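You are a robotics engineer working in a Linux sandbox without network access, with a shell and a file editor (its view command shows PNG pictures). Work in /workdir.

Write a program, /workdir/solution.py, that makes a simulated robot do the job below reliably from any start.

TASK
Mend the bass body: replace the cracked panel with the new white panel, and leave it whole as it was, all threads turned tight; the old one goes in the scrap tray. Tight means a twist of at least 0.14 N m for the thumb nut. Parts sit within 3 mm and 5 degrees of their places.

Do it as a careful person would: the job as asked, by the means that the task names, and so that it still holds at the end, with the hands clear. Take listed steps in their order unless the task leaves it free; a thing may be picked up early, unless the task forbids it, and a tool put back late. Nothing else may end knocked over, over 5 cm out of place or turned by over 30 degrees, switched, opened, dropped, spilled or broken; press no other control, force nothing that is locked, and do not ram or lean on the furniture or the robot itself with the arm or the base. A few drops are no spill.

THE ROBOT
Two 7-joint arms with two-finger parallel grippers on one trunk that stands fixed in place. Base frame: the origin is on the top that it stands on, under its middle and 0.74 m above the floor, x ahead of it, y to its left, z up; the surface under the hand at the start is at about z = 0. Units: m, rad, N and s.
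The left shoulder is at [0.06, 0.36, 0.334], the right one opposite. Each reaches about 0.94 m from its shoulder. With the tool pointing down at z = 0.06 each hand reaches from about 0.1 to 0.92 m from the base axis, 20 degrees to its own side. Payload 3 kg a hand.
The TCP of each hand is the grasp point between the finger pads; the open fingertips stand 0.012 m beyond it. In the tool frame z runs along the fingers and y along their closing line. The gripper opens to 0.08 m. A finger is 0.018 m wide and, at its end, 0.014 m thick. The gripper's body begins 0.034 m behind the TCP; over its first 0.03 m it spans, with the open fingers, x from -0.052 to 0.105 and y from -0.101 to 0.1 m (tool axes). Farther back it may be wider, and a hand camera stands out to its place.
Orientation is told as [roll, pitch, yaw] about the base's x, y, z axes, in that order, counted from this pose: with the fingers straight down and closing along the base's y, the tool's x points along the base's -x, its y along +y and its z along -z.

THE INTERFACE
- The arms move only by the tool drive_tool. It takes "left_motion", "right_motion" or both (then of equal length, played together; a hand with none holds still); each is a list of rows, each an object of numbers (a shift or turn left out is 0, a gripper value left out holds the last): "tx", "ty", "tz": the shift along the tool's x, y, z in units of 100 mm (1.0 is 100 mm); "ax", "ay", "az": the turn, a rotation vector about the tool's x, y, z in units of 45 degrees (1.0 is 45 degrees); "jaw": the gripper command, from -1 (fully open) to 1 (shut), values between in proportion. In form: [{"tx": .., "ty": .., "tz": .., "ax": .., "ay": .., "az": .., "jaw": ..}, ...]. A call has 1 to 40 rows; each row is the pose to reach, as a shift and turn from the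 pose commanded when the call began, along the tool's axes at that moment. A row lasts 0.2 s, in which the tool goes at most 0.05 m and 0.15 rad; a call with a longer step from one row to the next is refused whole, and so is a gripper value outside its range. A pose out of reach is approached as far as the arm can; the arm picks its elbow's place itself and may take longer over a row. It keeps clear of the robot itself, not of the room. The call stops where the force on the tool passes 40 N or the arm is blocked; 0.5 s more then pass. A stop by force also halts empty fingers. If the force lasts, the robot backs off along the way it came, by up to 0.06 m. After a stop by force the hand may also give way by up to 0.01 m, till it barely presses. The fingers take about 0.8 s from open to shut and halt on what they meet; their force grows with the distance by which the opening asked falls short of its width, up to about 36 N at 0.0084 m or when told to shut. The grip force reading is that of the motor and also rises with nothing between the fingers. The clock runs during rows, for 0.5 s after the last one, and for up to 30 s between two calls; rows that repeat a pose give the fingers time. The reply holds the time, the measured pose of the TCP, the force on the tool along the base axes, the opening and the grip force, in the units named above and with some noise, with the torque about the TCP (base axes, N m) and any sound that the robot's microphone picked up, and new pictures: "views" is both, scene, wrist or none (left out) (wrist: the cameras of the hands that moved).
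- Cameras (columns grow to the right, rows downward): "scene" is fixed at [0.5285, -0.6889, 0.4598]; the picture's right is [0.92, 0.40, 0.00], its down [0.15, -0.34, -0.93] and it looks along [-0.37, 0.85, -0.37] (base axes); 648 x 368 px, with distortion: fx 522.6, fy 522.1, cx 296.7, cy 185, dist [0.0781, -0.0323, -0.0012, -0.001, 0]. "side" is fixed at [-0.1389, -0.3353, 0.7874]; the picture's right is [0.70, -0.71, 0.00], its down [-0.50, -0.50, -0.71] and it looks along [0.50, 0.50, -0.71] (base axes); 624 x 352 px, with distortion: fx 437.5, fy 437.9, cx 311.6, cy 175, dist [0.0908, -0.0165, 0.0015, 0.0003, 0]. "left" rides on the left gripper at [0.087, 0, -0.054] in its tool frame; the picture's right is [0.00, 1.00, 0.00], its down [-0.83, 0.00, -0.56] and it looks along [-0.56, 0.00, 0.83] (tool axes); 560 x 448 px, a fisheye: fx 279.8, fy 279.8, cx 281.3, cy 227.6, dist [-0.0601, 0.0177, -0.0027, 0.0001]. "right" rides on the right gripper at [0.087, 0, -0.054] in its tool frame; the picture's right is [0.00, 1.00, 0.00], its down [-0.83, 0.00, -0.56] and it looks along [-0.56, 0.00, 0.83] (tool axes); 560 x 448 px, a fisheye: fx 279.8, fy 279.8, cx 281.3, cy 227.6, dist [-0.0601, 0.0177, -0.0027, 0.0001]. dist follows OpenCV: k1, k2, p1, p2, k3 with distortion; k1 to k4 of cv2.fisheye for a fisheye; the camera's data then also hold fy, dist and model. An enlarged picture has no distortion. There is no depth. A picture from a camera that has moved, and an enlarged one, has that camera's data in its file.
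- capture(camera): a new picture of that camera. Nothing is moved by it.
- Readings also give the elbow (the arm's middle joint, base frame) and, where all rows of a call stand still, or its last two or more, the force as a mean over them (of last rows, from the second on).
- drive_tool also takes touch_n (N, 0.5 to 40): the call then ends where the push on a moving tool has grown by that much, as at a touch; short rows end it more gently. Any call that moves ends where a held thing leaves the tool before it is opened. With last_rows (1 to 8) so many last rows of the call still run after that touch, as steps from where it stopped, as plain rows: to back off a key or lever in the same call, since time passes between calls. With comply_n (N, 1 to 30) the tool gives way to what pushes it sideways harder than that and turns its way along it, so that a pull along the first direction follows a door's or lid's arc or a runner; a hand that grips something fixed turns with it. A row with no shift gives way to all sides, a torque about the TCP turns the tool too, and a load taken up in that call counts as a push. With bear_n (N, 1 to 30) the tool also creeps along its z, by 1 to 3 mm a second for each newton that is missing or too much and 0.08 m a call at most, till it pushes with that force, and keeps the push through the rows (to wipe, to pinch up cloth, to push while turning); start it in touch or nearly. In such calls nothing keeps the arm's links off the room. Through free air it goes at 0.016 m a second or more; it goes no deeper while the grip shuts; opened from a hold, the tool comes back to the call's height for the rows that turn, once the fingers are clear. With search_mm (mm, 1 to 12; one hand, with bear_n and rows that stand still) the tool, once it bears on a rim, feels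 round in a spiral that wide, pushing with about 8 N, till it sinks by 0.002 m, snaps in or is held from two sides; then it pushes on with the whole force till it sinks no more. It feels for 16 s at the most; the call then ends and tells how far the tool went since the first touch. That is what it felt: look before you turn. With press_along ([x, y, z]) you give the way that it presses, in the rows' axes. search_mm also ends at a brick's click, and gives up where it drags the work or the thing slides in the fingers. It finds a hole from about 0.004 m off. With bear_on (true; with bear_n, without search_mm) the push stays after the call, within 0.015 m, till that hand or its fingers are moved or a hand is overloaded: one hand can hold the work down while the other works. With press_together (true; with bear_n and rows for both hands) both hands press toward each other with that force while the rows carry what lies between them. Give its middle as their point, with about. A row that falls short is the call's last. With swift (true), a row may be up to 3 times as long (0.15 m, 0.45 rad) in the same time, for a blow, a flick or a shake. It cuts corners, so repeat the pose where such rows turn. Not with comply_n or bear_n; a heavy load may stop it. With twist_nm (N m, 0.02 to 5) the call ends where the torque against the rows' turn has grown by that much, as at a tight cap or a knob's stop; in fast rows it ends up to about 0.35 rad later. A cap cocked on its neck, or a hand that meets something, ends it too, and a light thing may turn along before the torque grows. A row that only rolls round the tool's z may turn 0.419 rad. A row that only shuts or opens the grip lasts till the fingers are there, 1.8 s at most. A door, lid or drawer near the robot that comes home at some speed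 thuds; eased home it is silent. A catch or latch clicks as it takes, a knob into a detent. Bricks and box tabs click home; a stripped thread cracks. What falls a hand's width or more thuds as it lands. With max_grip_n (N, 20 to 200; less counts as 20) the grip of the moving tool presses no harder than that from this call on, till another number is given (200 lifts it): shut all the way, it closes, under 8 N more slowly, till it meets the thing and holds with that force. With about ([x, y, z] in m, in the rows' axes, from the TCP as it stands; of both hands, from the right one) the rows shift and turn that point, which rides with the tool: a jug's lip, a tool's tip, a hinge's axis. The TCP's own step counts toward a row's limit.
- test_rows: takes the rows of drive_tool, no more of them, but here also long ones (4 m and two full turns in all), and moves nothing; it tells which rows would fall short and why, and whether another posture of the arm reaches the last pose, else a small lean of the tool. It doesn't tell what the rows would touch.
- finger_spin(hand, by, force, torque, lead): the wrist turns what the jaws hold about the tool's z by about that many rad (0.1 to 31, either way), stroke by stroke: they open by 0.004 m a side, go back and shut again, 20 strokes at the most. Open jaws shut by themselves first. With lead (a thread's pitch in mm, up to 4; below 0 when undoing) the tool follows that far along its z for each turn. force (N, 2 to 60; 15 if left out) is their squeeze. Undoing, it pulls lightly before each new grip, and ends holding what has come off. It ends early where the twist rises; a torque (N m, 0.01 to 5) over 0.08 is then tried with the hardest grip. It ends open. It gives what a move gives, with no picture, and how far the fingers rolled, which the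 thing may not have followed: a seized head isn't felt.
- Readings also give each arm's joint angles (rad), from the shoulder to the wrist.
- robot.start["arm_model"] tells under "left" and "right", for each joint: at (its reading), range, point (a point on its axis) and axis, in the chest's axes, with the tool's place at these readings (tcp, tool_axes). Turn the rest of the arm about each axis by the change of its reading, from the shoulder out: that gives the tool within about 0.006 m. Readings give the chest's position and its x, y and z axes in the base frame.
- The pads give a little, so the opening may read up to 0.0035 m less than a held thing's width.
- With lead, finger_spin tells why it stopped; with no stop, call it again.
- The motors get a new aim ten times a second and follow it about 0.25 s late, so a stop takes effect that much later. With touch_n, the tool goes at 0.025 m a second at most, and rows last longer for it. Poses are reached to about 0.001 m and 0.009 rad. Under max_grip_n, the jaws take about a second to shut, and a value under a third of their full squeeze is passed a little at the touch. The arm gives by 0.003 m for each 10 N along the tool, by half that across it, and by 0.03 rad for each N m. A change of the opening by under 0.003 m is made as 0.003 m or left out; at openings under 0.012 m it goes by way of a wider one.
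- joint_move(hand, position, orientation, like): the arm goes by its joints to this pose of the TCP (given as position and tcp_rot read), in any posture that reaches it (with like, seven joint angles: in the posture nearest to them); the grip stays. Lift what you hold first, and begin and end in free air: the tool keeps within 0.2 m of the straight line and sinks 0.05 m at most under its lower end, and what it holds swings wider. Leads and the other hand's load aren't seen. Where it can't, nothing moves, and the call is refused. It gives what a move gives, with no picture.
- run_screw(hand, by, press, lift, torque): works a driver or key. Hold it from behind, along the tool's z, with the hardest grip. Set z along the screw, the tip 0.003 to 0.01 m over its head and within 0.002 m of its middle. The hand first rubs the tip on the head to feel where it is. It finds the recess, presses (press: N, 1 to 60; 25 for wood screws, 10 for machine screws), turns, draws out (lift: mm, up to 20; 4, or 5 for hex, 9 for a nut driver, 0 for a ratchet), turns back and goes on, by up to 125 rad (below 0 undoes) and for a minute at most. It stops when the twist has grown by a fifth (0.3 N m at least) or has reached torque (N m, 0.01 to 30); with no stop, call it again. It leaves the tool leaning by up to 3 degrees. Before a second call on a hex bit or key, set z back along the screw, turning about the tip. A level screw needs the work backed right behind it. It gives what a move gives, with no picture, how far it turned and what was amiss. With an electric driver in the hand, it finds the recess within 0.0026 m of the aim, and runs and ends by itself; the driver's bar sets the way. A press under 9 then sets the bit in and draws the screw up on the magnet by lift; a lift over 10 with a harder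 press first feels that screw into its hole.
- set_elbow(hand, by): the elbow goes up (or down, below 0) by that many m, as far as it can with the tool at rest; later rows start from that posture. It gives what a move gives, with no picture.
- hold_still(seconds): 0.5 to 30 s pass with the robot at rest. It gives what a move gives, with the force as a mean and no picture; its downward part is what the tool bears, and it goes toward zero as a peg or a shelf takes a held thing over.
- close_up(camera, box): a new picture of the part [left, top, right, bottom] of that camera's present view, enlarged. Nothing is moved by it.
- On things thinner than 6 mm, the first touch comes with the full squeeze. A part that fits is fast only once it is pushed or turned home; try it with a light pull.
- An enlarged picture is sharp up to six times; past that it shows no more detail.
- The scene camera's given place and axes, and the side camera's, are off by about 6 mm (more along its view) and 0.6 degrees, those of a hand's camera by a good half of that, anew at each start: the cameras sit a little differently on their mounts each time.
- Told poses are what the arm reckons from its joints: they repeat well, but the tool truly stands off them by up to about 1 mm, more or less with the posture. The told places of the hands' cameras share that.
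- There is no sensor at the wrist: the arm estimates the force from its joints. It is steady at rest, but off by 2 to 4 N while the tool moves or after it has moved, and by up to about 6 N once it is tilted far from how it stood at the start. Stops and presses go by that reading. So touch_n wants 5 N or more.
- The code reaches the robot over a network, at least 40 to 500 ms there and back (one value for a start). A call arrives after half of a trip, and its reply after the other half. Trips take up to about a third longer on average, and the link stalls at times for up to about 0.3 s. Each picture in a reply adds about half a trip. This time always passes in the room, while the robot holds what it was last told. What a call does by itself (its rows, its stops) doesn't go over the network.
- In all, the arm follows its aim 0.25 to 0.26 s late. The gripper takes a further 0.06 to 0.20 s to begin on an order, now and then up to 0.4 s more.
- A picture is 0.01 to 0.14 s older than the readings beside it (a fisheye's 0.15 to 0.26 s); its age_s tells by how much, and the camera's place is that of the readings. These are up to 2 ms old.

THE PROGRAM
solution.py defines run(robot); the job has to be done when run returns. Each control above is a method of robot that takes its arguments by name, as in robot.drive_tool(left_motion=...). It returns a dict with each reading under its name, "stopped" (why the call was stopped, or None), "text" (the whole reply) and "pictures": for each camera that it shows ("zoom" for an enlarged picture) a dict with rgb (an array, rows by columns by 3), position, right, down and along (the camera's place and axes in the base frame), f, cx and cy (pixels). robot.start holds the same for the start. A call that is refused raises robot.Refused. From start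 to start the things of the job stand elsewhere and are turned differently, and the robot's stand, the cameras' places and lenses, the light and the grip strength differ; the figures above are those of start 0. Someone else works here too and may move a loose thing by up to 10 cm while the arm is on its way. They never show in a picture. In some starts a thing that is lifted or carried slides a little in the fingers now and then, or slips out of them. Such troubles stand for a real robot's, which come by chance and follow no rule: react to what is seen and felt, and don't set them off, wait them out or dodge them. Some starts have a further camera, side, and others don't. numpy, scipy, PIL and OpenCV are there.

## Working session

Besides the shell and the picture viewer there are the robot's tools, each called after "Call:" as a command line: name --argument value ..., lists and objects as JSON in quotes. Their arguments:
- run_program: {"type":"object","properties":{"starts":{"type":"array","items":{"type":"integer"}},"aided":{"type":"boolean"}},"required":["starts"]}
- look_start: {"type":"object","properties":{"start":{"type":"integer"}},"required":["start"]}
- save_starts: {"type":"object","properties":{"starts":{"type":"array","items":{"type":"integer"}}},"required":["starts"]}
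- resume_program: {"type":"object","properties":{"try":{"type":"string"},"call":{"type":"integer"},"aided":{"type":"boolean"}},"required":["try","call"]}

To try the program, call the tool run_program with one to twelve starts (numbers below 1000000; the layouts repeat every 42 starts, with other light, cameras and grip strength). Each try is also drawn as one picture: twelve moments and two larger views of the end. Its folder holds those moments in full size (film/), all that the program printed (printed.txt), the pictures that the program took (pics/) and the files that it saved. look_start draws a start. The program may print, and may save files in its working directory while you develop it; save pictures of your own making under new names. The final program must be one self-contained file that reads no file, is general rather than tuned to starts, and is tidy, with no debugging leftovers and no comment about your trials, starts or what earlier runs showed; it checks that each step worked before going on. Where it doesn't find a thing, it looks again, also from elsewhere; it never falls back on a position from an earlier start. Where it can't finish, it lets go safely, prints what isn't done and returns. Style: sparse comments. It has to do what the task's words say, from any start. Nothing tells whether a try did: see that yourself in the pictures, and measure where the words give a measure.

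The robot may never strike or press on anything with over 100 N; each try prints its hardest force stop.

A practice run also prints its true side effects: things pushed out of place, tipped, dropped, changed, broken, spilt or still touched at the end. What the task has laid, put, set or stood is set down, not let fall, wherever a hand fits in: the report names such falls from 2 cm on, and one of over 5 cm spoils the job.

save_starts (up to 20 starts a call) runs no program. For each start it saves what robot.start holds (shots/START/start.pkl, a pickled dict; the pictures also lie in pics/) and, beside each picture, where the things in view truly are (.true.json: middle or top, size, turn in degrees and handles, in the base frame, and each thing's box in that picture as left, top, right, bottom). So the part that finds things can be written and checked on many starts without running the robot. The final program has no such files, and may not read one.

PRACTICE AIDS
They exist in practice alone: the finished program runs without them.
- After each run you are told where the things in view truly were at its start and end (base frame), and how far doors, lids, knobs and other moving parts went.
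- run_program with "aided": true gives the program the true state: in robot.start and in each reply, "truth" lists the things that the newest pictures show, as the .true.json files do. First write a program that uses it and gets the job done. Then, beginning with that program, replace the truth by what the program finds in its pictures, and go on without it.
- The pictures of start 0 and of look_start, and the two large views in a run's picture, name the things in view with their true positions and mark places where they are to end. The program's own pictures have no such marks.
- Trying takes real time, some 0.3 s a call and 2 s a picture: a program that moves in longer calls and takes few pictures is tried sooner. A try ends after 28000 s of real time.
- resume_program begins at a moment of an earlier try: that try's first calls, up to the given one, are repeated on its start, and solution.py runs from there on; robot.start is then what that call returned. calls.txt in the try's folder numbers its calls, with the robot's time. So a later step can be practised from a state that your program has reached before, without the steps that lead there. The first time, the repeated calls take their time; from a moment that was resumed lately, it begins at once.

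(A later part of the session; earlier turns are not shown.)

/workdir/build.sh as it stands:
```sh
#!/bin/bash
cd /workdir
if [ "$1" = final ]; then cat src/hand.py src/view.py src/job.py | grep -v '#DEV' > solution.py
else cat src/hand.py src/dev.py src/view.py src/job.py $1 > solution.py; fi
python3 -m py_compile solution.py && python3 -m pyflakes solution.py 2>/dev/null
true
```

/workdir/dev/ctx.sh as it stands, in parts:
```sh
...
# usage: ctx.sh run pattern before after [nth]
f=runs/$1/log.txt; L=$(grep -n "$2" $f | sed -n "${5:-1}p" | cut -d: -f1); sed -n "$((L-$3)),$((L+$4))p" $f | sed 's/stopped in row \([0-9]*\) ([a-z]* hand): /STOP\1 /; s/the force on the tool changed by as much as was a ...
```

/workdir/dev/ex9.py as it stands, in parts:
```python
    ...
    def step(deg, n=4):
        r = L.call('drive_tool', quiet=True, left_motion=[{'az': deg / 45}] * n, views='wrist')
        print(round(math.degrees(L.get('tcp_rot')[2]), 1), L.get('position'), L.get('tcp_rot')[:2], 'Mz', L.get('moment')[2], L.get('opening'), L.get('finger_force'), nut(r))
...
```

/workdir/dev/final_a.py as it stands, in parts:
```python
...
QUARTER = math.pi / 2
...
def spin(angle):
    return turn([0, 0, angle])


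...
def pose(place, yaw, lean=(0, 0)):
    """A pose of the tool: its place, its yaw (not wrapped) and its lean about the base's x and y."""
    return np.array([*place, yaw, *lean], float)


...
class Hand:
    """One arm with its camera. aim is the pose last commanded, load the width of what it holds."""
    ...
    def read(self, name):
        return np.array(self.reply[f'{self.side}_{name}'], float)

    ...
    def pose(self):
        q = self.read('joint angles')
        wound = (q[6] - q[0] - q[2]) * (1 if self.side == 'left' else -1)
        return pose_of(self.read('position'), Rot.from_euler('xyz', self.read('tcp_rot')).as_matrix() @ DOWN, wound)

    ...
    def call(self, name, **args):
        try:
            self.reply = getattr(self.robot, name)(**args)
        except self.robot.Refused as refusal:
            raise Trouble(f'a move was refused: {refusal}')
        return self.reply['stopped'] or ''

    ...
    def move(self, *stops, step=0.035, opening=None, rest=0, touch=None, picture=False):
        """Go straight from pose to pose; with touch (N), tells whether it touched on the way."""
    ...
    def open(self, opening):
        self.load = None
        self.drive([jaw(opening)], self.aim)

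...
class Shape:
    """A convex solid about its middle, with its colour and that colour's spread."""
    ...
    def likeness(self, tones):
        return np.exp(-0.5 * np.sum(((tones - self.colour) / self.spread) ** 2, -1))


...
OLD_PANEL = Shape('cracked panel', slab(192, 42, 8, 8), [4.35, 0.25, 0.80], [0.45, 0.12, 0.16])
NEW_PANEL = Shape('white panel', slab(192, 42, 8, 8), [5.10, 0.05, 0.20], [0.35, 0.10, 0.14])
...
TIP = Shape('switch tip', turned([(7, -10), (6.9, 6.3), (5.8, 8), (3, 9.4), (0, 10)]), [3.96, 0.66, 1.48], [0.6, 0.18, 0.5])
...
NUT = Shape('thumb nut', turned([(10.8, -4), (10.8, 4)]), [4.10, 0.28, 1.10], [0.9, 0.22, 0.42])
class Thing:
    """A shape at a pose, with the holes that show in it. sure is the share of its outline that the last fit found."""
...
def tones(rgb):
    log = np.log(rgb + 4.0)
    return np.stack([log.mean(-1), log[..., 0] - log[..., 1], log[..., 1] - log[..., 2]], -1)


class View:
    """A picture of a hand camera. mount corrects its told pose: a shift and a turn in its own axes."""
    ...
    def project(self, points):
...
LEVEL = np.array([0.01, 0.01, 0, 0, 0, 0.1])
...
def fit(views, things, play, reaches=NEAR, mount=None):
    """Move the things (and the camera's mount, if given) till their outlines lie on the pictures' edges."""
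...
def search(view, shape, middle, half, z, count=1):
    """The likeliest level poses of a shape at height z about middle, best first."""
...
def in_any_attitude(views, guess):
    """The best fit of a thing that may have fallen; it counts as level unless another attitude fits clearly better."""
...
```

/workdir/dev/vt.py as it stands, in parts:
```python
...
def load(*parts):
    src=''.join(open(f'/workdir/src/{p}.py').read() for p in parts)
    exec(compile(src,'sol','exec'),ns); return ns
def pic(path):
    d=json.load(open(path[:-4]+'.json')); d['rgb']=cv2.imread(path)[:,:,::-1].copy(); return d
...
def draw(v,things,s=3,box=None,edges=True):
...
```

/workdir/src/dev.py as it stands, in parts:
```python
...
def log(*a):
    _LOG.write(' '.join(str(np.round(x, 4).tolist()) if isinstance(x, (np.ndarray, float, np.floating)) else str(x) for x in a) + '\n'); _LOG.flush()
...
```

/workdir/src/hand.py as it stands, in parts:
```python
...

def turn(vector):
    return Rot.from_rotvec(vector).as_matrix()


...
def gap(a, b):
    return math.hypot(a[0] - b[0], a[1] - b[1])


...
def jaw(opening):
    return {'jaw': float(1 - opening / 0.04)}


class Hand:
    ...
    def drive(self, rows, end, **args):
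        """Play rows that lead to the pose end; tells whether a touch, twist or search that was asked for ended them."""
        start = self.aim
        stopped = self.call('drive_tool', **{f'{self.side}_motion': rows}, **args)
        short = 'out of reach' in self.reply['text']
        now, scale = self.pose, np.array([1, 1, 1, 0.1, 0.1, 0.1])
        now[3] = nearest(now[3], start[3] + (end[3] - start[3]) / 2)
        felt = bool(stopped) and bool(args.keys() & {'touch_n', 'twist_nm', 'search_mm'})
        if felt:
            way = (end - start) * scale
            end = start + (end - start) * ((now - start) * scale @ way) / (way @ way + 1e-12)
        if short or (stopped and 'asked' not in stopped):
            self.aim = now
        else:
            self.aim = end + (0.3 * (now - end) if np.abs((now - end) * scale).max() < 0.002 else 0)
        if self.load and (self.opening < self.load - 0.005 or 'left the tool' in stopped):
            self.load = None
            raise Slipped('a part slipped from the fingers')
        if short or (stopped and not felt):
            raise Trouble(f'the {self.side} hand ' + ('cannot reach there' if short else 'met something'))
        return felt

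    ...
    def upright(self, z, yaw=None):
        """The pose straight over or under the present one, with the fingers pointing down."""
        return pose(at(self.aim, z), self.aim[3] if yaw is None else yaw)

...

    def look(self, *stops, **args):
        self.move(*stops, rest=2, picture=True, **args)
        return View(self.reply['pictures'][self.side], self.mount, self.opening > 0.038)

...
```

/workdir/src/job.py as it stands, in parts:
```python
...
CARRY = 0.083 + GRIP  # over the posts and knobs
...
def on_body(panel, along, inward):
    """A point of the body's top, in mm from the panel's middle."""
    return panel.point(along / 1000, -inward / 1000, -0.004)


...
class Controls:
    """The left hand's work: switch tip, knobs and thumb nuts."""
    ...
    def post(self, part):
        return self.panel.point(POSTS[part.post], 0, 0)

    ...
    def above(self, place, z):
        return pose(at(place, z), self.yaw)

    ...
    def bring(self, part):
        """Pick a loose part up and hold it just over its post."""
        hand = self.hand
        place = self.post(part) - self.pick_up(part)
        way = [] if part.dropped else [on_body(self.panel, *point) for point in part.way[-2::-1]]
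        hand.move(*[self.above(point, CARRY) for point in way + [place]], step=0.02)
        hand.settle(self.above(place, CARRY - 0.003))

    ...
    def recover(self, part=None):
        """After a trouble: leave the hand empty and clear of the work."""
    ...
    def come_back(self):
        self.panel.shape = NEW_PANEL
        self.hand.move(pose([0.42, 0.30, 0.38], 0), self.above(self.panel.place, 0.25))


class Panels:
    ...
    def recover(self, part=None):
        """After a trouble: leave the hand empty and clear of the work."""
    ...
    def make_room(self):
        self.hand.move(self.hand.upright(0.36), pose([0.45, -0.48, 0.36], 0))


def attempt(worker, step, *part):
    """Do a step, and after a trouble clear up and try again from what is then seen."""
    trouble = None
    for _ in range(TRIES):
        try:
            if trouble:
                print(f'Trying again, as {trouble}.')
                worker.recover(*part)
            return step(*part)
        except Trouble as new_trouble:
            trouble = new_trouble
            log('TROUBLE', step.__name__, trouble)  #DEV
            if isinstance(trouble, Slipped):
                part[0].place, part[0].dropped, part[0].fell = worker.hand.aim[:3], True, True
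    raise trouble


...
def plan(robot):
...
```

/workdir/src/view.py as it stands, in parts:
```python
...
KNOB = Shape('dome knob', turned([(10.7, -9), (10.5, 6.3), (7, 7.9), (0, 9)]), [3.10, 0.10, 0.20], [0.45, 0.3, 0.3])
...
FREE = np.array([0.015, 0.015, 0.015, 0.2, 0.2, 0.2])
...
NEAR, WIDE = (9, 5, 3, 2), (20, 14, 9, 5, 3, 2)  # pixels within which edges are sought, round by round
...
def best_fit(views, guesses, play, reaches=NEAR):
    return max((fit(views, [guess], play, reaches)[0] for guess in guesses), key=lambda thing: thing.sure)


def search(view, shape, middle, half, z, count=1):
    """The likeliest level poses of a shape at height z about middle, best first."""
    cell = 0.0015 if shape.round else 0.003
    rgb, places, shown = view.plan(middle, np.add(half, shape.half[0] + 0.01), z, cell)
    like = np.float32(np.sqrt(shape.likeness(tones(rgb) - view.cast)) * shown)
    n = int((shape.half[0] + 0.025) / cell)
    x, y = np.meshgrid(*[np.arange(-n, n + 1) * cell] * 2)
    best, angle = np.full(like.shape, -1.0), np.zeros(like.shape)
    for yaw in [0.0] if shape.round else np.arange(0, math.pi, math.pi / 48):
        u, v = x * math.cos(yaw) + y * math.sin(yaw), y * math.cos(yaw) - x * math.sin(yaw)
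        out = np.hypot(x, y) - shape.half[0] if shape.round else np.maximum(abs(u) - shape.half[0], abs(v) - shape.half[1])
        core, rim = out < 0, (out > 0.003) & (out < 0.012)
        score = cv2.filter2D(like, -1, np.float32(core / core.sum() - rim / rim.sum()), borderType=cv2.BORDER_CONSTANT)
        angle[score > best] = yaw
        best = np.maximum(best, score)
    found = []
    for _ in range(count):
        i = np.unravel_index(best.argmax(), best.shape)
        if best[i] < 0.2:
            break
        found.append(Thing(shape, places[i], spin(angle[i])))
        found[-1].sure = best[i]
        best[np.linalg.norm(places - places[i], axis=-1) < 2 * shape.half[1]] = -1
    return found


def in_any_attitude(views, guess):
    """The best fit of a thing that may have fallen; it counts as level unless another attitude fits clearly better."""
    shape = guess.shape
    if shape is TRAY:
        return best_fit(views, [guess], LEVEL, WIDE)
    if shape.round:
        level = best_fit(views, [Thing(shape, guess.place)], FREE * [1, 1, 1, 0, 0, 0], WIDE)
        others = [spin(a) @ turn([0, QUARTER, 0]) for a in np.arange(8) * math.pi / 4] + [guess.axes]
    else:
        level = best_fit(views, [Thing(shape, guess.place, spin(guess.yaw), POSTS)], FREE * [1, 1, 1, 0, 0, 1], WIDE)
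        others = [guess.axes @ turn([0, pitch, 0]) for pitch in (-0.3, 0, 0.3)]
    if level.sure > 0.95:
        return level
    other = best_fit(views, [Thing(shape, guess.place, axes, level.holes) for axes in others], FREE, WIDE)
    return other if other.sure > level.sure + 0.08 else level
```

```bash
cd /workdir && tail -42 runs/036_start114/calls.txt | cut -c1-200; ls runs/036_start114/pics | tail -12; ls runs/036_start114/film
```

```text
217 461.9 s test_rows
218 463.5 s drive_tool
219 464.9 s drive_tool
220 466.4 s drive_tool
221 468.7 s test_rows
222 468.8 s test_rows
223 468.9 s test_rows
224 470.5 s drive_tool
225 472.1 s drive_tool
226 473.7 s drive_tool
227 474.9 s drive_tool
228 477.5 s drive_tool
229 479.0 s drive_tool
230 482.2 s drive_tool
231 485.7 s drive_tool
232 486.8 s drive_tool
233 491.4 s drive_tool
234 493.0 s drive_tool
235 494.5 s drive_tool
236 496.1 s drive_tool
237 500.8 s drive_tool
238 507.9 s drive_tool
239 509.3 s drive_tool
240 510.8 s drive_tool
241 517.2 s drive_tool
242 518.5 s drive_tool
243 519.3 s drive_tool
244 520.6 s drive_tool
245 522.0 s drive_tool
246 528.3 s drive_tool
247 529.6 s drive_tool
248 530.5 s drive_tool
249 531.8 s drive_tool
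250 533.1 s drive_tool
251 539.4 s drive_tool
252 540.7 s drive_tool
253 541.5 s drive_tool
254 542.9 s drive_tool
255 544.2 s drive_tool
256 550.6 s drive_tool
257 552.0 s drive_tool
258 552.8 s drive_tool
262_right.json
262_right.png
267_right.json
267_right.png
268_right.json
268_right.png
273_right.json
273_right.png
278_right.json
278_right.png
279_right.json
279_right.png
00_0s.png
01_28s.png
02_54s.png
03_86s.png
04_110s.png
05_139s.png
06_181s.png
07_229s.png
08_286s.png
09_374s.png
10_464s.png
11_553s.png
```

View /workdir/runs/036_start114/film.png

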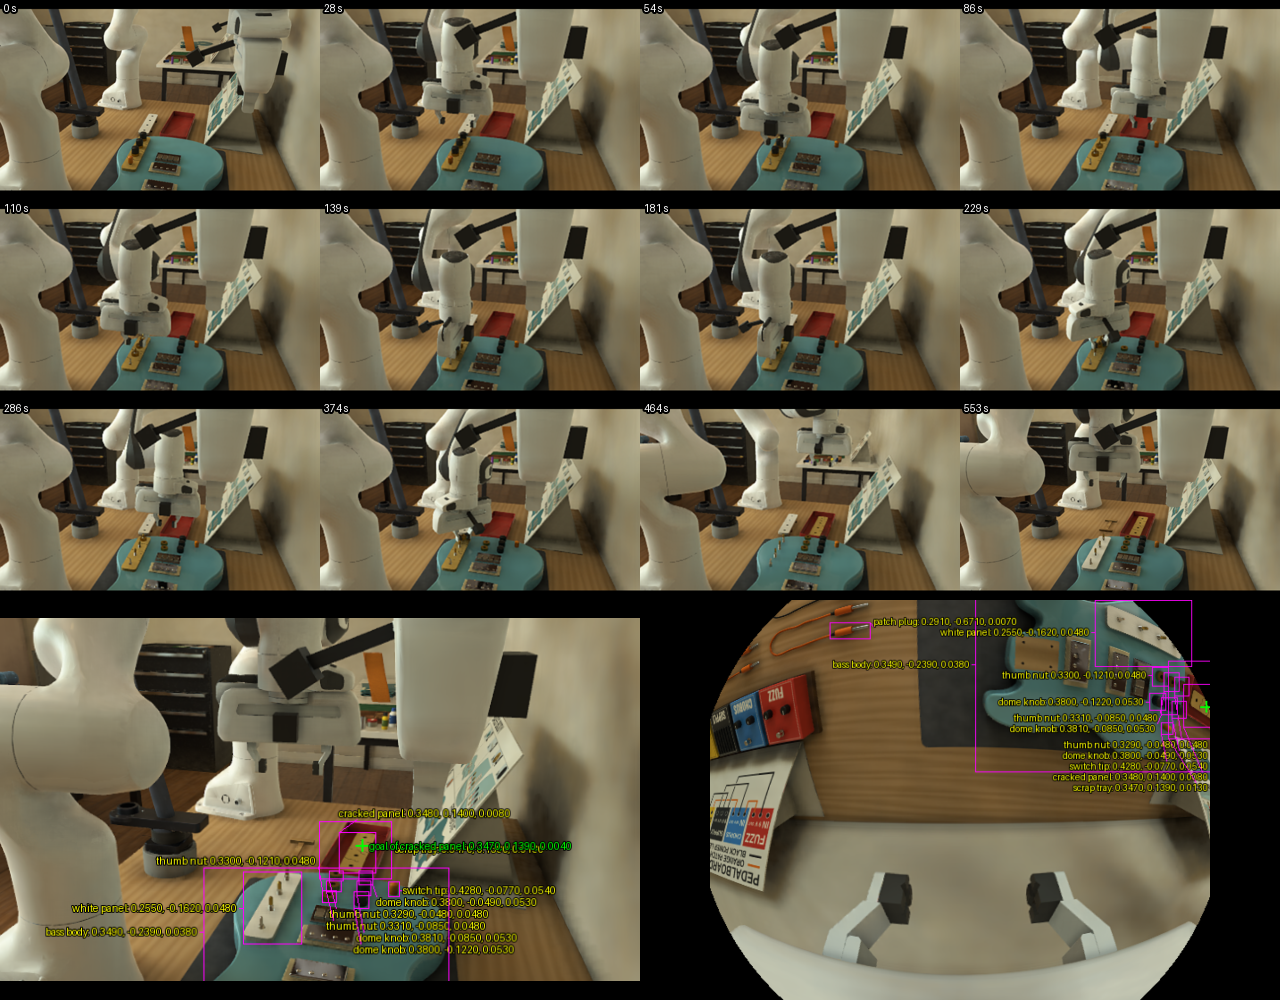

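```bash
cd /workdir && cat > src/t8.py <<'E'


def run(robot):
    c = Controls(Hand(robot, 'left'))
    c.panel = Thing(NEW_PANEL, [0.2545, -0.1625, 0.048], spin(QUARTER))
    print(robot.start['text'])
    try:
        c.come_back()
    except Trouble as t:
        print(t)
    print(c.hand.reply['text'])
E
./build.sh src/t8.py
```

```text
(no output)
```

Call:
resume_program --try "runs/036_start114" --call 237

```text
start 114: the program ran to its end; ended at 508 s after 1 calls; force stops 0; side effects: none; picture: runs/037_start114/film.png
truly, at the start (base frame, m): white panel middle [0.223, 0.125, 0.012], turned -90.0 degrees; thumb nut middle [0.254, -0.091, 0.056], turned -90.0 degrees; dome knob middle [0.254, -0.091, 0.071], turned -90.0 degrees; thumb nut middle [0.254, -0.139, 0.056], turned -90.0 degrees; dome knob middle [0.254, -0.139, 0.071], turned -90.0 degrees; thumb nut middle [0.254, -0.187, 0.056], turned -90.0 degrees; dome knob middle [0.254, -0.187, 0.071], turned -90.0 degrees; switch tip middle [0.254, -0.235, 0.067], turned -90.0 degrees; cracked panel middle [0.254, -0.163, 0.048], turned -90.0 degrees; scrap tray top [0.347, 0.139, 0.004], turned -95.0 degrees; leaflet middle [0.554, 0.217, 0.133], turned -92.0 degrees; bass body middle [0.349, -0.24, 0.038], turned -90.0 degrees; scrap tray middle [0.347, 0.139, 0.013], turned -95.0 degrees
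truly, at the end (base frame, m): white panel middle [0.255, -0.162, 0.048], turned -90.0 degrees; thumb nut middle [0.329, -0.048, 0.048], turned 125.0 degrees; dome knob middle [0.38, -0.049, 0.053], turned -90.0 degrees; thumb nut middle [0.331, -0.085, 0.048], turned 126.0 degrees; dome knob middle [0.381, -0.085, 0.053], turned -90.0 degrees; thumb nut middle [0.33, -0.121, 0.048], turned 126.0 degrees; dome knob middle [0.38, -0.122, 0.053], turned -90.0 degrees; switch tip middle [0.428, -0.077, 0.054], turned -90.0 degrees; cracked panel middle [0.348, 0.14, 0.008], turned -95.0 degrees; scrap tray top [0.347, 0.139, 0.004], turned -95.0 degrees; bass body middle [0.349, -0.239, 0.038], turned -90.0 degrees; scrap tray middle [0.347, 0.139, 0.013], turned -95.0 degrees; patch plug middle [0.291, -0.671, 0.007], turned 132.0 degrees
time_s: 500.8
left_position: [0.3587, 0.5988, 0.421]
left_tcp_rot: [0.0, -0.003, 0.0]
left_ft_force: [-0.7, 0.0, 0.1]
left_moment: [0.08, -0.04, 0.09]
left_opening: 0.0331
left_finger_force: 0.0
left_joint angles: [-0.358, -0.585, -0.258, 2.388, -0.143, 1.323, -0.539]
left_elbow: [-0.048, 0.3419, 0.6421]
right_position: [0.45, -0.4811, 0.3603]
right_tcp_rot: [0.0, 0.0, -0.002]
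right_ft_force: [-0.8, 2.4, -0.2]
right_moment: [-0.29, -0.02, 0.1]
right_opening: 0.0531
right_finger_force: 0.1
right_joint angles: [-1.478, -0.867, 0.955, 2.403, 0.684, 1.388, -0.885]
right_elbow: [0.108, -0.145, 0.5749]
right joints allow a turn about the tool's z of: [3.316, -3.142]
chest position: [0.0, 0.0003, 0.334]
chest axes: [[1.0, 0.0, 0.0], [0.0, 1.0, 0.0], [0.0, 0.0, 1.0]]
the left hand cannot reach there
time_s: 507.9
left_position: [0.2693, -0.121, 0.2612]
left_tcp_rot: [0.0, 0.004, -1.435]
left_ft_force: [0.9, 0.8, 1.3]
left_moment: [-0.02, 0.22, 0.15]
left_opening: 0.0331
left_finger_force: 0.1
left_joint angles: [2.82, -0.543, -1.566, 2.203, -0.639, 1.047, 0.18]
left_elbow: [0.2399, 0.333, 0.605]
left hand out of reach, approached as far as the arm can: row 23 (row 23: joint 1 at its end (1 is at the shoulder); short by 0.011 m and 0.035 rad)
right_position: [0.4495, -0.4808, 0.3606]
right_tcp_rot: [0.0, 0.0, -0.002]
right_ft_force: [0.0, 1.6, -0.4]
right_moment: [-0.19, 0.1, 0.13]
right_opening: 0.0531
right_finger_force: 0.1
right_joint angles: [-1.477, -0.867, 0.955, 2.405, 0.684, 1.388, -0.885]
right_elbow: [0.1069, -0.1441, 0.5749]
left joints allow a turn about the tool's z of: [4.014, 0.0]
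chest position: [0.0, 0.0002, 0.334]
chest axes: [[1.0, -0.0001, 0.0], [0.0001, 1.0, 0.0], [0.0, 0.0, 1.0]]
```

```bash
cd /workdir && cat > src/t8.py <<'E'


def run(robot):
    c = Controls(Hand(robot, 'left')); h = c.hand; r = Hand(robot, 'right')
    c.panel = Thing(NEW_PANEL, [0.2545, -0.1625, 0.048], spin(QUARTER))
    def show(tag, h):
        print(tag, h.read('position'), h.read('joint angles'), h.read('elbow'), h.reply['time_s'], h.reply['stopped'] or '')
    def trip(a, b, n):
        for i in range(1, n + 1):
            h.move(a + (b - a) * i / n); show('  ', h)
    P, M, B = pose([0.36, 0.60, 0.42], 0), pose([0.42, 0.30, 0.38], 0), c.above(c.panel.place, 0.25)
    r.call('set_elbow', hand='right', by=0.2); show('right up', r); print([l for l in r.reply['text'].splitlines() if 'elbow' in l.lower()])
    try:
        trip(P, M, 2); trip(M, B, 5)
    except Trouble as t:
        print(t); show('stuck', h)
    h.call('set_elbow', hand='left', by=0.2); show('left up', h)
    try:
        h.move(M); show('M', h); h.move(P); show('P', h)
        h.call('set_elbow', hand='left', by=0.2); show('left up', h)
        trip(P, M, 2); trip(M, B, 5)
    except Trouble as t:
        print(t); show('stuck', h)
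E
./build.sh src/t8.py
```

```text
(no output)
```

Call:
resume_program --try "runs/036_start114" --call 237

```text
start 114: the program ran to its end; ended at 530 s after 19 calls; force stops 0; side effects: none; picture: runs/038_start114/film.png
truly, at the start (base frame, m): white panel middle [0.223, 0.125, 0.012], turned -90.0 degrees; thumb nut middle [0.254, -0.091, 0.056], turned -90.0 degrees; dome knob middle [0.254, -0.091, 0.071], turned -90.0 degrees; thumb nut middle [0.254, -0.139, 0.056], turned -90.0 degrees; dome knob middle [0.254, -0.139, 0.071], turned -90.0 degrees; thumb nut middle [0.254, -0.187, 0.056], turned -90.0 degrees; dome knob middle [0.254, -0.187, 0.071], turned -90.0 degrees; switch tip middle [0.254, -0.235, 0.067], turned -90.0 degrees; cracked panel middle [0.254, -0.163, 0.048], turned -90.0 degrees; scrap tray top [0.347, 0.139, 0.004], turned -95.0 degrees; leaflet middle [0.554, 0.217, 0.133], turned -92.0 degrees; bass body middle [0.349, -0.24, 0.038], turned -90.0 degrees; scrap tray middle [0.347, 0.139, 0.013], turned -95.0 degrees
truly, at the end (base frame, m): white panel middle [0.255, -0.162, 0.048], turned -90.0 degrees; thumb nut middle [0.329, -0.048, 0.048], turned 125.0 degrees; dome knob middle [0.38, -0.049, 0.053], turned -90.0 degrees; thumb nut middle [0.331, -0.085, 0.048], turned 126.0 degrees; dome knob middle [0.381, -0.085, 0.053], turned -90.0 degrees; thumb nut middle [0.33, -0.121, 0.048], turned 126.0 degrees; dome knob middle [0.38, -0.122, 0.053], turned -90.0 degrees; switch tip middle [0.428, -0.077, 0.054], turned -90.0 degrees; cracked panel middle [0.348, 0.14, 0.008], turned -95.0 degrees; scrap tray top [0.347, 0.139, 0.004], turned -95.0 degrees; bass body middle [0.349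, -0.239, 0.038], turned -90.0 degrees; scrap tray middle [0.347, 0.139, 0.013], turned -95.0 degrees; patch plug middle [0.291, -0.671, 0.007], turned 132.0 degrees
right up [ 0.4495 -0.4802  0.3602] [-0.682 -0.478  0.344  2.452  0.171  1.15  -0.443] [ 0.018  -0.2899  0.6501] 502.6 
['left_elbow: [-0.048, 0.3419, 0.6421]', 'right_elbow: [0.018, -0.2899, 0.6501]']
   [0.3893 0.4494 0.4002] [-0.241 -0.696 -0.019  2.536 -0.014  1.299 -0.251] [-0.076   0.328   0.6289] 504.3 
   [0.4204 0.2999 0.3804] [-0.098 -0.623  0.225  2.524  0.136  1.229  0.042] [-0.057   0.3301  0.6379] 505.9 
   [0.3863 0.2072 0.3538] [ 0.08  -0.639  0.318  2.588  0.204  1.175 -0.059] [-0.067   0.3439  0.634 ] 507.1 
   [0.3537 0.1147 0.3283] [ 0.216 -0.56   0.445  2.58   0.262  1.091 -0.147] [-0.05    0.3481  0.6411] 508.5 
   [0.3198 0.022  0.3028] [ 0.325 -0.394  0.567  2.501  0.248  0.99  -0.227] [-0.0081  0.336   0.6529] 509.9 
   [ 0.2873 -0.0701  0.2764] [ 0.377 -0.145  0.698  2.349  0.12   0.911 -0.265] [0.056  0.3051 0.656 ] 511.1 
   [ 0.2547 -0.1624  0.2502] [ 0.461  0.169  0.771  2.135 -0.15   0.89  -0.25 ] [0.1341 0.2591 0.6361] 512.6 
left up [ 0.2547 -0.1622  0.2503] [ 0.461  0.169  0.771  2.136 -0.15   0.888 -0.25 ] [0.1341 0.2591 0.6361] 513.5 
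M [0.42   0.3005 0.3796] [-0.124 -0.623  0.244  2.522  0.154  1.236  0.019] [-0.0558  0.325   0.6369] 517.2 
P [0.359  0.6004 0.4196] [-0.36  -0.579 -0.26   2.386 -0.141  1.319 -0.543] [-0.0472  0.3419  0.6422] 519.7 
left up [0.359  0.6003 0.4196] [-0.36  -0.581 -0.258  2.388 -0.145  1.318 -0.541] [-0.0472  0.3419  0.6422] 520.6 
   [0.3898 0.4495 0.3996] [-0.262 -0.695  0.     2.536 -0.003  1.297 -0.26 ] [-0.0739  0.3241  0.6299] 522.2 
   [0.4197 0.3001 0.3796] [-0.119 -0.628  0.243  2.525  0.148  1.23   0.031] [-0.0581  0.3261  0.6371] 524.0 
   [0.3871 0.2079 0.3539] [ 0.059 -0.644  0.335  2.59   0.215  1.175 -0.068] [-0.069   0.3402  0.6339] 525.2 
   [0.3537 0.1149 0.328 ] [ 0.195 -0.565  0.463  2.58   0.276  1.094 -0.164] [-0.0519  0.345   0.6399] 526.6 
   [0.321  0.0228 0.302 ] [ 0.298 -0.396  0.59   2.499  0.258  0.993 -0.232] [-0.01    0.333   0.6519] 527.8 
   [ 0.2872 -0.0706  0.2768] [ 0.349 -0.15   0.724  2.351  0.126  0.908 -0.265] [0.0539 0.3039 0.6561] 529.2 
   [ 0.2551 -0.1623  0.2508] [ 0.435  0.176  0.798  2.129 -0.159  0.897 -0.244] [0.1371 0.259  0.635 ] 530.4
```

```bash
cd /workdir && cat dev/vt.py | head -40; sed -n 105,175p runs/036_start120/calls.txt | tr '\n' ';' | sed 's/ s drive_tool//g'; echo; ls runs/036_start120/pics/*.png | sed 's/.*\///' | sed -n 35,75p | tr '\n' ' '
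```

```text
import json,glob,re,sys,pickle
import numpy as np, cv2
ns={}
def load(*parts):
    src=''.join(open(f'/workdir/src/{p}.py').read() for p in parts)
    exec(compile(src,'sol','exec'),ns); return ns
def pic(path):
    d=json.load(open(path[:-4]+'.json')); d['rgb']=cv2.imread(path)[:,:,::-1].copy(); return d
def show(name,im,s=1): cv2.imwrite('/workdir/v/'+name,cv2.resize(np.clip(im,0,255).astype(np.uint8)[:,:,::-1],None,fx=s,fy=s,interpolation=cv2.INTER_CUBIC if s>1 else cv2.INTER_AREA))
def draw(v,things,s=3,box=None,edges=True):
    im=cv2.resize(np.clip(v.rgb,0,255).astype(np.uint8),None,fx=s,fy=s,interpolation=cv2.INTER_CUBIC)
    allp=[]
    for t in things:
        _,px,_=v.outline(t); allp.append(px)
        for p in px: cv2.circle(im,tuple(np.int32(((p+.5)*s-.5)*16)),14,(255,0,255),-1,cv2.LINE_AA,4)
        if edges:
            for p in v.edges(t,2)[1]: cv2.circle(im,tuple(np.int32(((p+.5)*s-.5)*16)),14,(0,255,0),-1,cv2.LINE_AA,4)
    if box is not None:
        c=v.project(things[0].place); x,y=np.clip(c-box,0,np.array(v.rgb.shape[1::-1])-2*box).astype(int); im=im[y*s:(y+2*box)*s,x*s:(x+2*box)*s]
    return im
def start_truth(s):
    T={}
    for f in glob.glob(f'/workdir/shots/{s%42}/pics/*.true.json'):
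        for t in json.load(open(f))['things']:
            if 'centre' in t: T[t['name']]=t
    P=np.array(T['bass body']['centre'])+[-.095,.077,.01]
    return T,P
105 192.2;106 194.7;107 198.5;108 201.1;109 203.8;110 204.8;111 206.2;112 207.8;113 208.7;114 210.8;115 211.8;116 214.6;117 215.6;118 216.9;119 218.6;120 220.0;121 220.8;122 221.6;123 223.8;124 226.8;125 229.4;126 234.2;127 236.8;128 241.7;129 244.3;130 248.8;131 251.4;132 256.0;133 258.6;134 262.6;135 265.2;136 269.4;137 272.0;138 276.2;139 278.8;140 283.3;141 285.8;142 290.1;143 292.6;144 296.0;145 297.0;146 298.5;147 300.1;148 301.0;149 302.3;150 303.5;151 304.5;152 305.2;153 306.8;154 308.2;155 308.4 s test_rows;156 309.4;157 310.6;158 312.0;159 315.6 s test_rows;160 315.7 s test_rows;161 315.8 s test_rows;162 317.0;163 318.3;164 319.8;165 321.2;166 321.7 s test_rows;167 322.7;168 324.8;169 326.2;170 330.1 s test_rows;171 331.5;172 333.0;173 334.5;174 338.4 s test_rows;175 338.5 s test_rows;
189_left.png 192_left.png 193_left.png 198_left.png 199_left.png 200_left.png 203_left.png 205_left.png 208_left.png 209_left.png 214_left.png 216_left.png 217_left.png 220_left.png 221_left.png 224_left.png 225_left.png 231_left.png 232_left.png 233_left.png 237_left.png 238_left.png 241_left.png 242_left.png 248_left.png 249_left.png 250_left.png 253_left.png 254_left.png 259_left.png 260_left.png 261_left.png 265_left.png 266_left.png 269_left.png 270_left.png 275_left.png 277_left.png 278_left.png 282_left.png 283_left.png 
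```

```bash
cd /workdir && cat > dev/v120.py <<'E'
import sys; sys.path.insert(0,'dev')
from vt import *
S=load('hand','view'); S['log']=lambda *a:None
import os
fs=sorted(glob.glob('runs/036_start120/pics/*_left.png'))
out=[]
for f in fs:
    d=json.load(open(f[:-4]+'.json')); n=int(os.path.basename(f)[:3])
    if 150<n<215: print(n,np.round(d['position'],3),end=' | ')
ims=[]
for f in [f for f in fs if 170<int(os.path.basename(f)[:3])<204][:12]:
    v=S['View'](pic(f),np.zeros(6)); c=v.project(np.array([0.260,-0.084,0.06])).astype(int)
    x,y=np.clip(c-50,0,[460,348]); im=cv2.resize(v.rgb[y:y+100,x:x+100],None,fx=3,fy=3,interpolation=cv2.INTER_CUBIC)
    cv2.putText(im,os.path.basename(f)[:3],(3,18),0,.6,(255,255,255),1); ims.append(im)
while len(ims)%4: ims.append(ims[-1]*0)
show('m.png',np.vstack([np.hstack(ims[i:i+4]) for i in range(0,len(ims),4)]))
E
python3 dev/v120.py
```

```text
187 [ 0.255 -0.041  0.173] | 189 [0.256 0.01  0.173] | 192 [0.273 0.014 0.224] | 193 [0.344 0.015 0.223] | 198 [ 0.425 -0.029  0.167] | 199 [0.381 0.009 0.166] | 200 [0.426 0.059 0.166] | 203 [0.273 0.015 0.223] | 205 [0.343 0.015 0.223] | 208 [0.273 0.015 0.353] | 209 [0.343 0.015 0.353] | 214 [ 0.263 -0.194  0.171] | 
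```

View /workdir/v/m.png

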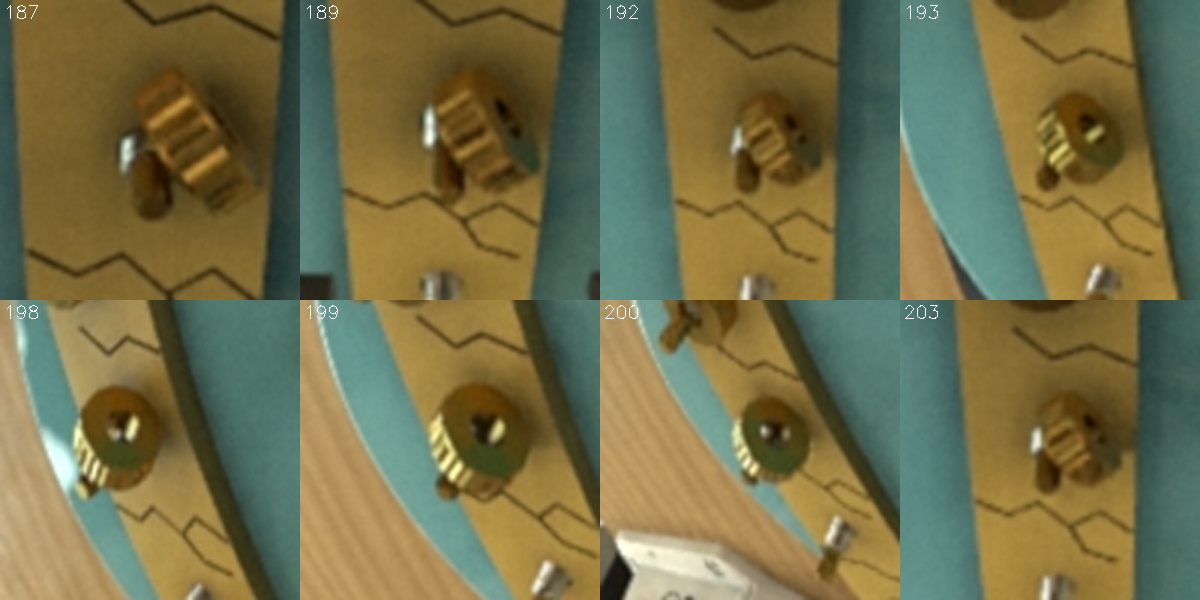

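```bash
cd /workdir && cat > dev/v120b.py <<'E'
import sys; sys.path.insert(0,'dev')
from vt import *
import math
S=load('hand','view'); S['log']=lambda *a:None
globals().update({k:v for k,v in S.items() if not k.startswith('__')})
fs=sorted(glob.glob('runs/036_start120/pics/*_left.png'))
fs=[f for f in fs if not f.endswith('000_left.png')]
vs=[View(pic(f),np.zeros(6)) for f in fs[1:5]]
(p,),mount=fit(vs,[Thing(OLD_PANEL,[.254,-.113,.048],spin(QUARTER))],LEVEL,(24,16,12,8,5,3,2),np.zeros(6)); print(p.place,p.sure,mount)
V=lambda n:View(pic(f'runs/036_start120/pics/{n}_left.png'),mount)
old=Shape.likeness
def new(self,t):
    own=old(self,t)
    if self in (NUT,TIP): own=own*own/(own+8*old(OLD_PANEL,t)+1e-9)
    return own
rows=[]
for fn in (old,new):
    Shape.likeness=fn
    views=[V(192),V(193)]; ims=[]
    for v in views:
        g=search(v,NUT,[.26,-.08],(.13,.12),.052,8); print(fn.__name__,[(np.round(t.place[:2],3).tolist(),round(float(t.sure),2)) for t in g])
        c=v.project(np.array([0.260,-0.084,0.06])).astype(int); x,y=np.clip(c-50,0,[460,348])
        ims.append(cv2.resize(np.float32(np.sqrt(NUT.likeness(tones(v.rgb)-v.cast))[y:y+100,x:x+100,None].repeat(3,2)*255),None,fx=3,fy=3))
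    t=in_any_attitude(views,Thing(NUT,[.262,-.082,.052])); print(t.place,math.degrees(t.tilt),t.sure)
    t2=in_any_attitude(views,Thing(NUT,[.262,-.082,.062])); print(t2.place,math.degrees(t2.tilt),t2.sure)
    ims+=[draw(v,[t2],3,50) for v in views]; rows.append(np.hstack(ims))
show('m.png',np.vstack(rows))
E
python3 dev/v120b.py
```

```text
[ 0.25386988 -0.11245222  0.048     ] 0.8070500927643784 [-0.00509929  0.00248876 -0.00760433 -0.00151784  0.0032052   0.00610599]
likeness [([0.33, -0.071], 0.81), ([0.265, -0.026], 0.43), ([0.264, -0.177], 0.42), ([0.399, 0.048], 0.39), ([0.243, -0.027], 0.37), ([0.241, -0.176], 0.37), ([0.276, 0.049], 0.33), ([0.12, -0.174], 0.3)]
likeness [([0.331, -0.071], 0.74), ([0.4, 0.051], 0.43), ([0.264, -0.173], 0.38), ([0.246, -0.027], 0.38), ([0.268, -0.026], 0.36), ([0.241, -0.174], 0.34), ([0.355, 0.049], 0.31), ([0.307, 0.051], 0.3)]
[ 0.26546531 -0.08665548  0.05450472] 92.34016798888814 0.725
[ 0.26412311 -0.07932981  0.0639386 ] 0.0 0.7142857142857143
new [([0.255, -0.041], 0.46), ([0.33, -0.071], 0.36), ([0.262, -0.087], 0.25)]
new [([0.331, -0.071], 0.5), ([0.253, -0.041], 0.39), ([0.262, -0.086], 0.27)]
[ 0.26554459 -0.08655857  0.05431438] 93.3720516737449 0.6463414634146342
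[ 0.26184306 -0.08193247  0.06132653] 89.86263687778157 0.7045454545454546
```

View /workdir/v/m.png

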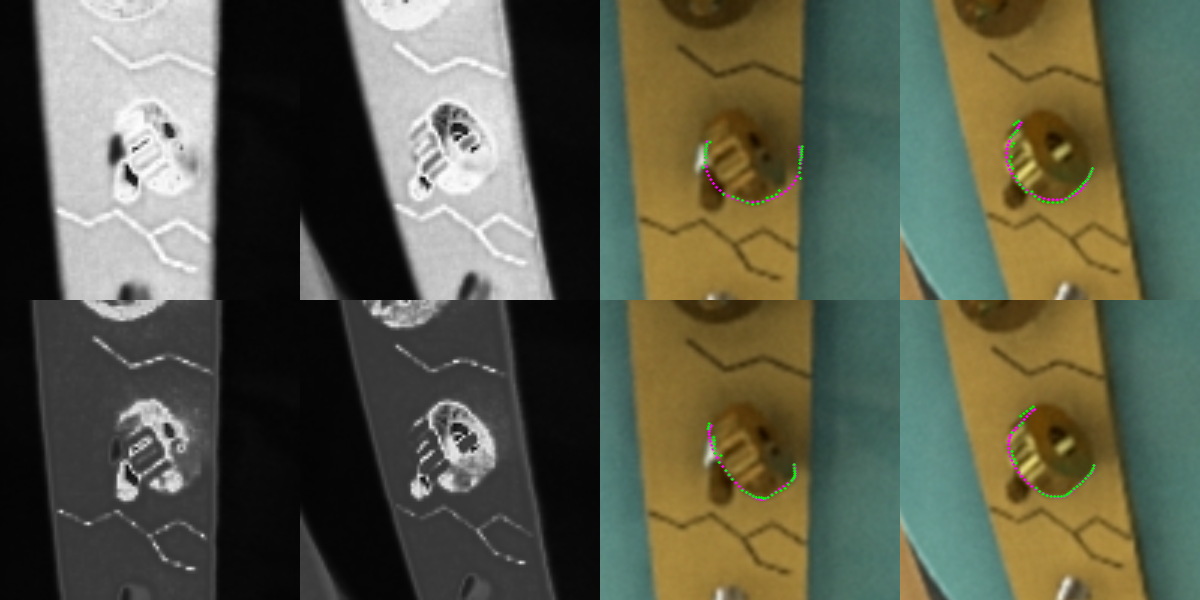

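```bash
cd /workdir && for f in runs/0{28,29,30,31,35}_start*/log.txt; do grep -B3 "TROUBLE.*slipped" $f | grep -v "^--" | sed 's/F \[.*\] Mz [-0-9.]* //; s/\] \[.*\] op/] op/; s/stopped in row/R/; s/(left hand)\|(right hand)//' | cut -c1-125 | sed "s/^/${f:14:3} /"; done | head -60
```

```text
100   #160 t376.7 l [0.2049, -0.0414, 0.0819] op 0.0203 42.0 9   
100   #161 t377.8 l [0.2047, -0.0407, 0.0921] op 0.0203 41.9   
100   #162 t379.5 l [0.2799, 0.0007, 0.0964] op 0.0 32.8 R 6 : the held thing left the tool; the commanded pose is now the   
100 TROUBLE take_off a part slipped from the fingers
107   #90 t219.2 l [0.2541, -0.136, 0.0814] op 0.0203 40.1 9   
107   #91 t220.7 l [0.2532, -0.1362, 0.0916] op 0.0203 40.0   
107   #92 t223.1 l [0.3294, -0.0701, 0.0971] op 0.0 31.8 R 7 : the held thing left the tool; the commanded pose is now the   
107 TROUBLE take_off a part slipped from the fingers
109   #263 t609.0 l [0.3786, -0.0346, 0.0581] op 0.0333 0.0 10   
109   #264 t610.2 l [0.3786, -0.0345, 0.058] op 0.0203 34.0   
109   #265 t611.5 l [0.3785, -0.034, 0.0967] op 0.0 24.1 R 4 : the held thing left the tool; the commanded pose is now the   
109 TROUBLE put_on a part slipped from the fingers
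109   #328 t751.1 l [0.3777, -0.0707, 0.0578] op 0.0203 33.9   
109   #329 t752.5 l [0.378, -0.0708, 0.0967] op 0.0203 34.5   
109   #330 t754.1 l [0.3066, -0.1298, 0.0973] op 0.0 23.5 R 6 : the held thing left the tool; the commanded pose is now the   
109 TROUBLE put_on a part slipped from the fingers
111   #203 t464.3 r [0.2729, 0.1255, 0.0228] op 0.0492 0.0 10   
111   #204 t465.9 r [0.2729, 0.1255, 0.0228] op 0.0408 43.7   
111   #205 t467.5 r [0.2732, 0.1249, 0.0519] op 0.0308 0.1 R 6 : the held thing left the tool; the commanded pose is now the  
111 TROUBLE mount a part slipped from the fingerssed: -e expression #1, char 9: unknown option to 's'
sed: -e expression #1, char 9: unknown option to 's'
sed: -e expression #1, char 9: unknown option to 's'
sed: -e expression #1, char 9: unknown option to 's'
sed: -e expression #1, char 9: unknown option to 's'
sed: -e expression #1, char 9: unknown option to 's'
sed: -e expression #1, char 9: unknown option to 's'
sed: -e expression #1, char 9: unknown option to 's'
sed: -e expression #1, char 9: unknown option to 's'
sed: -e expression #1, char 9: unknown option to 's'
sed: -e expression #1, char 9: unknown option to 's'
sed: -e expression #1, char 9: unknown option to 's'
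sed: -e expression #1, char 9: unknown option to 's'
sed: -e expression #1, char 9: unknown option to 's'
sed: -e expression #1, char 9: unknown option to 's'
sed: -e expression #1, char 9: unknown option to 's'
sed: -e expression #1, char 9: unknown option to 's'
sed: -e expression #1, char 9: unknown option to 's'
```

```bash
cd /workdir && python3 - <<'E'
def edit(p,*pairs):
    s=open(p).read()
    for old,new in pairs:
        assert s.count(old)==1,(p,old,s.count(old))
        s=s.replace(old,new)
    open(p,'w').write(s)
edit('src/hand.py',
('''def turn(vector):''','''class Wound(Trouble):
    """A joint of the arm has come to its end."""


def turn(vector):'''),
('''        if short or (stopped and not felt):
''','''        if short and 'at its end' in self.reply['text']:
            raise Wound(f'a joint of the {self.side} arm is at its end')
        if short or (stopped and not felt):
'''),
('''    def look(self, *stops, **args):''','''    def unwind(self):
        """Rise, and bring the arm into a posture like its first."""
        self.move(self.upright(max(self.aim[2], 0.32)))
        self.call('joint_move', hand=self.side, position=self.read('position').tolist(),
                  orientation=self.read('tcp_rot').tolist(), like=list(self.robot.start[f'{self.side}_joint angles']))
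        self.aim = self.pose

    def look(self, *stops, **args):'''))
edit('src/job.py',
('''        self.hand.move(self.hand.upright(0.36), pose([0.45, -0.48, 0.36], 0))
''','''        self.hand.move(self.hand.upright(0.36), pose([0.45, -0.48, 0.36], 0))
        self.hand.call('set_elbow', hand=self.hand.side, by=0.2)  # out of the other arm's way
'''),
('''                worker.recover(*part)
''','''                worker.recover(*part)
            if isinstance(trouble, Wound):
                worker.hand.unwind()
'''))
edit('src/view.py',
('''    like = np.float32(np.sqrt(shape.likeness(tones(rgb) - view.cast)) * shown)
''','''    like, backdrop = (s.likeness(tones(rgb) - view.cast) for s in (shape, OLD_PANEL))
    if shape is NUT:  # brass is close to the cracked panel's colour
        like = like ** 2 / (like + 4 * backdrop + 1e-9)
    like = np.float32(np.sqrt(like) * shown)
'''),
('''        if best[i] < 0.2:''','''        if best[i] < (0.12 if shape.round else 0.2):'''),
('''    other = best_fit(views, [Thing(shape, guess.place, axes, level.holes) for axes in others], FREE, WIDE)
''','''    others, sight = [Thing(shape, guess.place, axes, level.holes) for axes in others], views[0].eye - guess.place
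    for other in others:
        other.place += sight / sight[2] * (guess.foot - other.foot) * shape.round
    other = best_fit(views, others, FREE, WIDE)
'''))
E
cat > src/t9.py <<'E'


import pickle
_KEEP = []
_look = Hand.look
def _keep_look(self, *a, **k):
    v = _look(self, *a, **k)
    if len(_KEEP) < 12:
        p = dict(self.reply['pictures'][self.side]); _KEEP.append((p, v.fingers_apart, self.reply.get('truth')))
    return v
Hand.look = _keep_look

def drop_test(c, part, n, rng, step):
    h = c.hand
    try:
        c.bring(part)
        low = {TIP: 0.088, KNOB: 0.09, NUT: 0.083}[part.shape]
        d = on_body(c.panel, *part.way[0]) - c.post(part); d[2] = 0
        off = d / np.linalg.norm(d) * rng.choice([0, rng.uniform(0, 0.008), rng.uniform(0.004, 0.03)]) + [*rng.normal(0, 0.001, 2), 0]
        z = rng.uniform(low, CARRY) if np.linalg.norm(off) < 0.004 else rng.uniform(0.092, CARRY)
        h.move(c.above(c.post(part) + off, z))
    except Trouble as t:
        log('SETUP FAILED', t); part.place, part.dropped = h.aim[:3], True
        attempt(c, step, part); return
    h.load = None
    h.call('drive_tool', left_motion=[jaw(h.opening + 0.006)]); h.call('hold_still', seconds=1.0)
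    near = [t for t in h.reply.get('truth', []) if t['name'] == part.shape.name]
    t = min(near, key=lambda t: gap(t['centre'], h.aim))
    log('FELL', n, part.name, np.round((t['centre'] - c.post(part)) * 1000).tolist(), t['yaw'], t['tilt'])
    part.place, part.dropped, part.fell = h.aim[:3], True, True
    slip, t0 = part.place.copy(), h.reply['time_s']
    _KEEP.clear()
    try:
        c.recover(part); attempt(c, step, part); log('RESULT', n, 'ok', round(h.reply['time_s'] - t0))
    except Trouble as tr:
        log('RESULT', n, 'FAILED', tr); raise
    finally:
        pickle.dump(dict(looks=list(_KEEP), mount=h.mount, slip=slip, name=part.shape.name, fell=t), open(f'drop{n}.pkl', 'wb'))

def run(robot):
    steps = plan(robot); c = steps[0][1]; rng = np.random.default_rng(); n = 0
    for _, worker, *step in steps[:10]:
        attempt(worker, *step)
        if len(step) > 1:
            for _ in range(3 if step[1].shape is NUT else 1):
                n += 1
                try:
                    drop_test(c, step[1], n, rng, c.take_off)
                except Trouble as t:
                    print('failed', n, t); return
    print('ok')
E
cat > src/t8.py <<'E'


def run(robot):
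    c = Controls(Hand(robot, 'left')); h = c.hand
    c.panel = Thing(NEW_PANEL, [0.2545, -0.1625, 0.048], spin(QUARTER))
    robot.start['left_joint angles'] = [0.264, 0.14, 0.089, 1.922, -0.014, 1.08, 0.358]
    try:
        attempt(c, c.come_back)
    except Trouble as t:
        print('failed', t)
    print(h.read('position'), h.read('joint angles'), h.aim)
E
./build.sh src/t8.py
```

```text
(no output)
```

Call:
resume_program --try "runs/036_start114" --call 237

```text
start 114: the program ran to its end; ended at 525 s after 17 calls; force stops 0; side effects: none; picture: runs/039_start114/film.png
truly, at the start (base frame, m): white panel middle [0.223, 0.125, 0.012], turned -90.0 degrees; thumb nut middle [0.254, -0.091, 0.056], turned -90.0 degrees; dome knob middle [0.254, -0.091, 0.071], turned -90.0 degrees; thumb nut middle [0.254, -0.139, 0.056], turned -90.0 degrees; dome knob middle [0.254, -0.139, 0.071], turned -90.0 degrees; thumb nut middle [0.254, -0.187, 0.056], turned -90.0 degrees; dome knob middle [0.254, -0.187, 0.071], turned -90.0 degrees; switch tip middle [0.254, -0.235, 0.067], turned -90.0 degrees; cracked panel middle [0.254, -0.163, 0.048], turned -90.0 degrees; scrap tray top [0.347, 0.139, 0.004], turned -95.0 degrees; leaflet middle [0.554, 0.217, 0.133], turned -92.0 degrees; bass body middle [0.349, -0.24, 0.038], turned -90.0 degrees; scrap tray middle [0.347, 0.139, 0.013], turned -95.0 degrees
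truly, at the end (base frame, m): white panel middle [0.255, -0.162, 0.048], turned -90.0 degrees; thumb nut middle [0.329, -0.048, 0.048], turned 125.0 degrees; dome knob middle [0.38, -0.049, 0.053], turned -90.0 degrees; thumb nut middle [0.331, -0.085, 0.048], turned 126.0 degrees; dome knob middle [0.381, -0.085, 0.053], turned -90.0 degrees; thumb nut middle [0.33, -0.121, 0.048], turned 126.0 degrees; dome knob middle [0.38, -0.122, 0.053], turned -90.0 degrees; switch tip middle [0.428, -0.077, 0.054], turned -90.0 degrees; cracked panel middle [0.348, 0.14, 0.008], turned -95.0 degrees; scrap tray top [0.347, 0.139, 0.004], turned -95.0 degrees; bass body middle [0.349, -0.239, 0.038], turned -90.0 degrees; scrap tray middle [0.347, 0.139, 0.013], turned -95.0 degrees; patch plug middle [0.291, -0.671, 0.007], turned 132.0 degrees
Trying again, as a joint of the left arm is at its end.
Trying again, as a move was refused: it found no way there; nothing moved.
Trying again, as the left hand cannot reach there.
Trying again, as the left hand cannot reach there.
Trying again, as the left hand cannot reach there.
Trying again, as the left hand cannot reach there.
Trying again, as the left hand cannot reach there.
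failed the left hand cannot reach there
[ 0.2694 -0.1207  0.3199] [ 2.798 -0.81  -1.382  2.11  -0.824  1.33   0.316] [ 2.69400000e-01 -1.20700000e-01  3.19900000e-01 -1.43100000e+00
 -2.97073319e-03 -4.18024294e-04]
```

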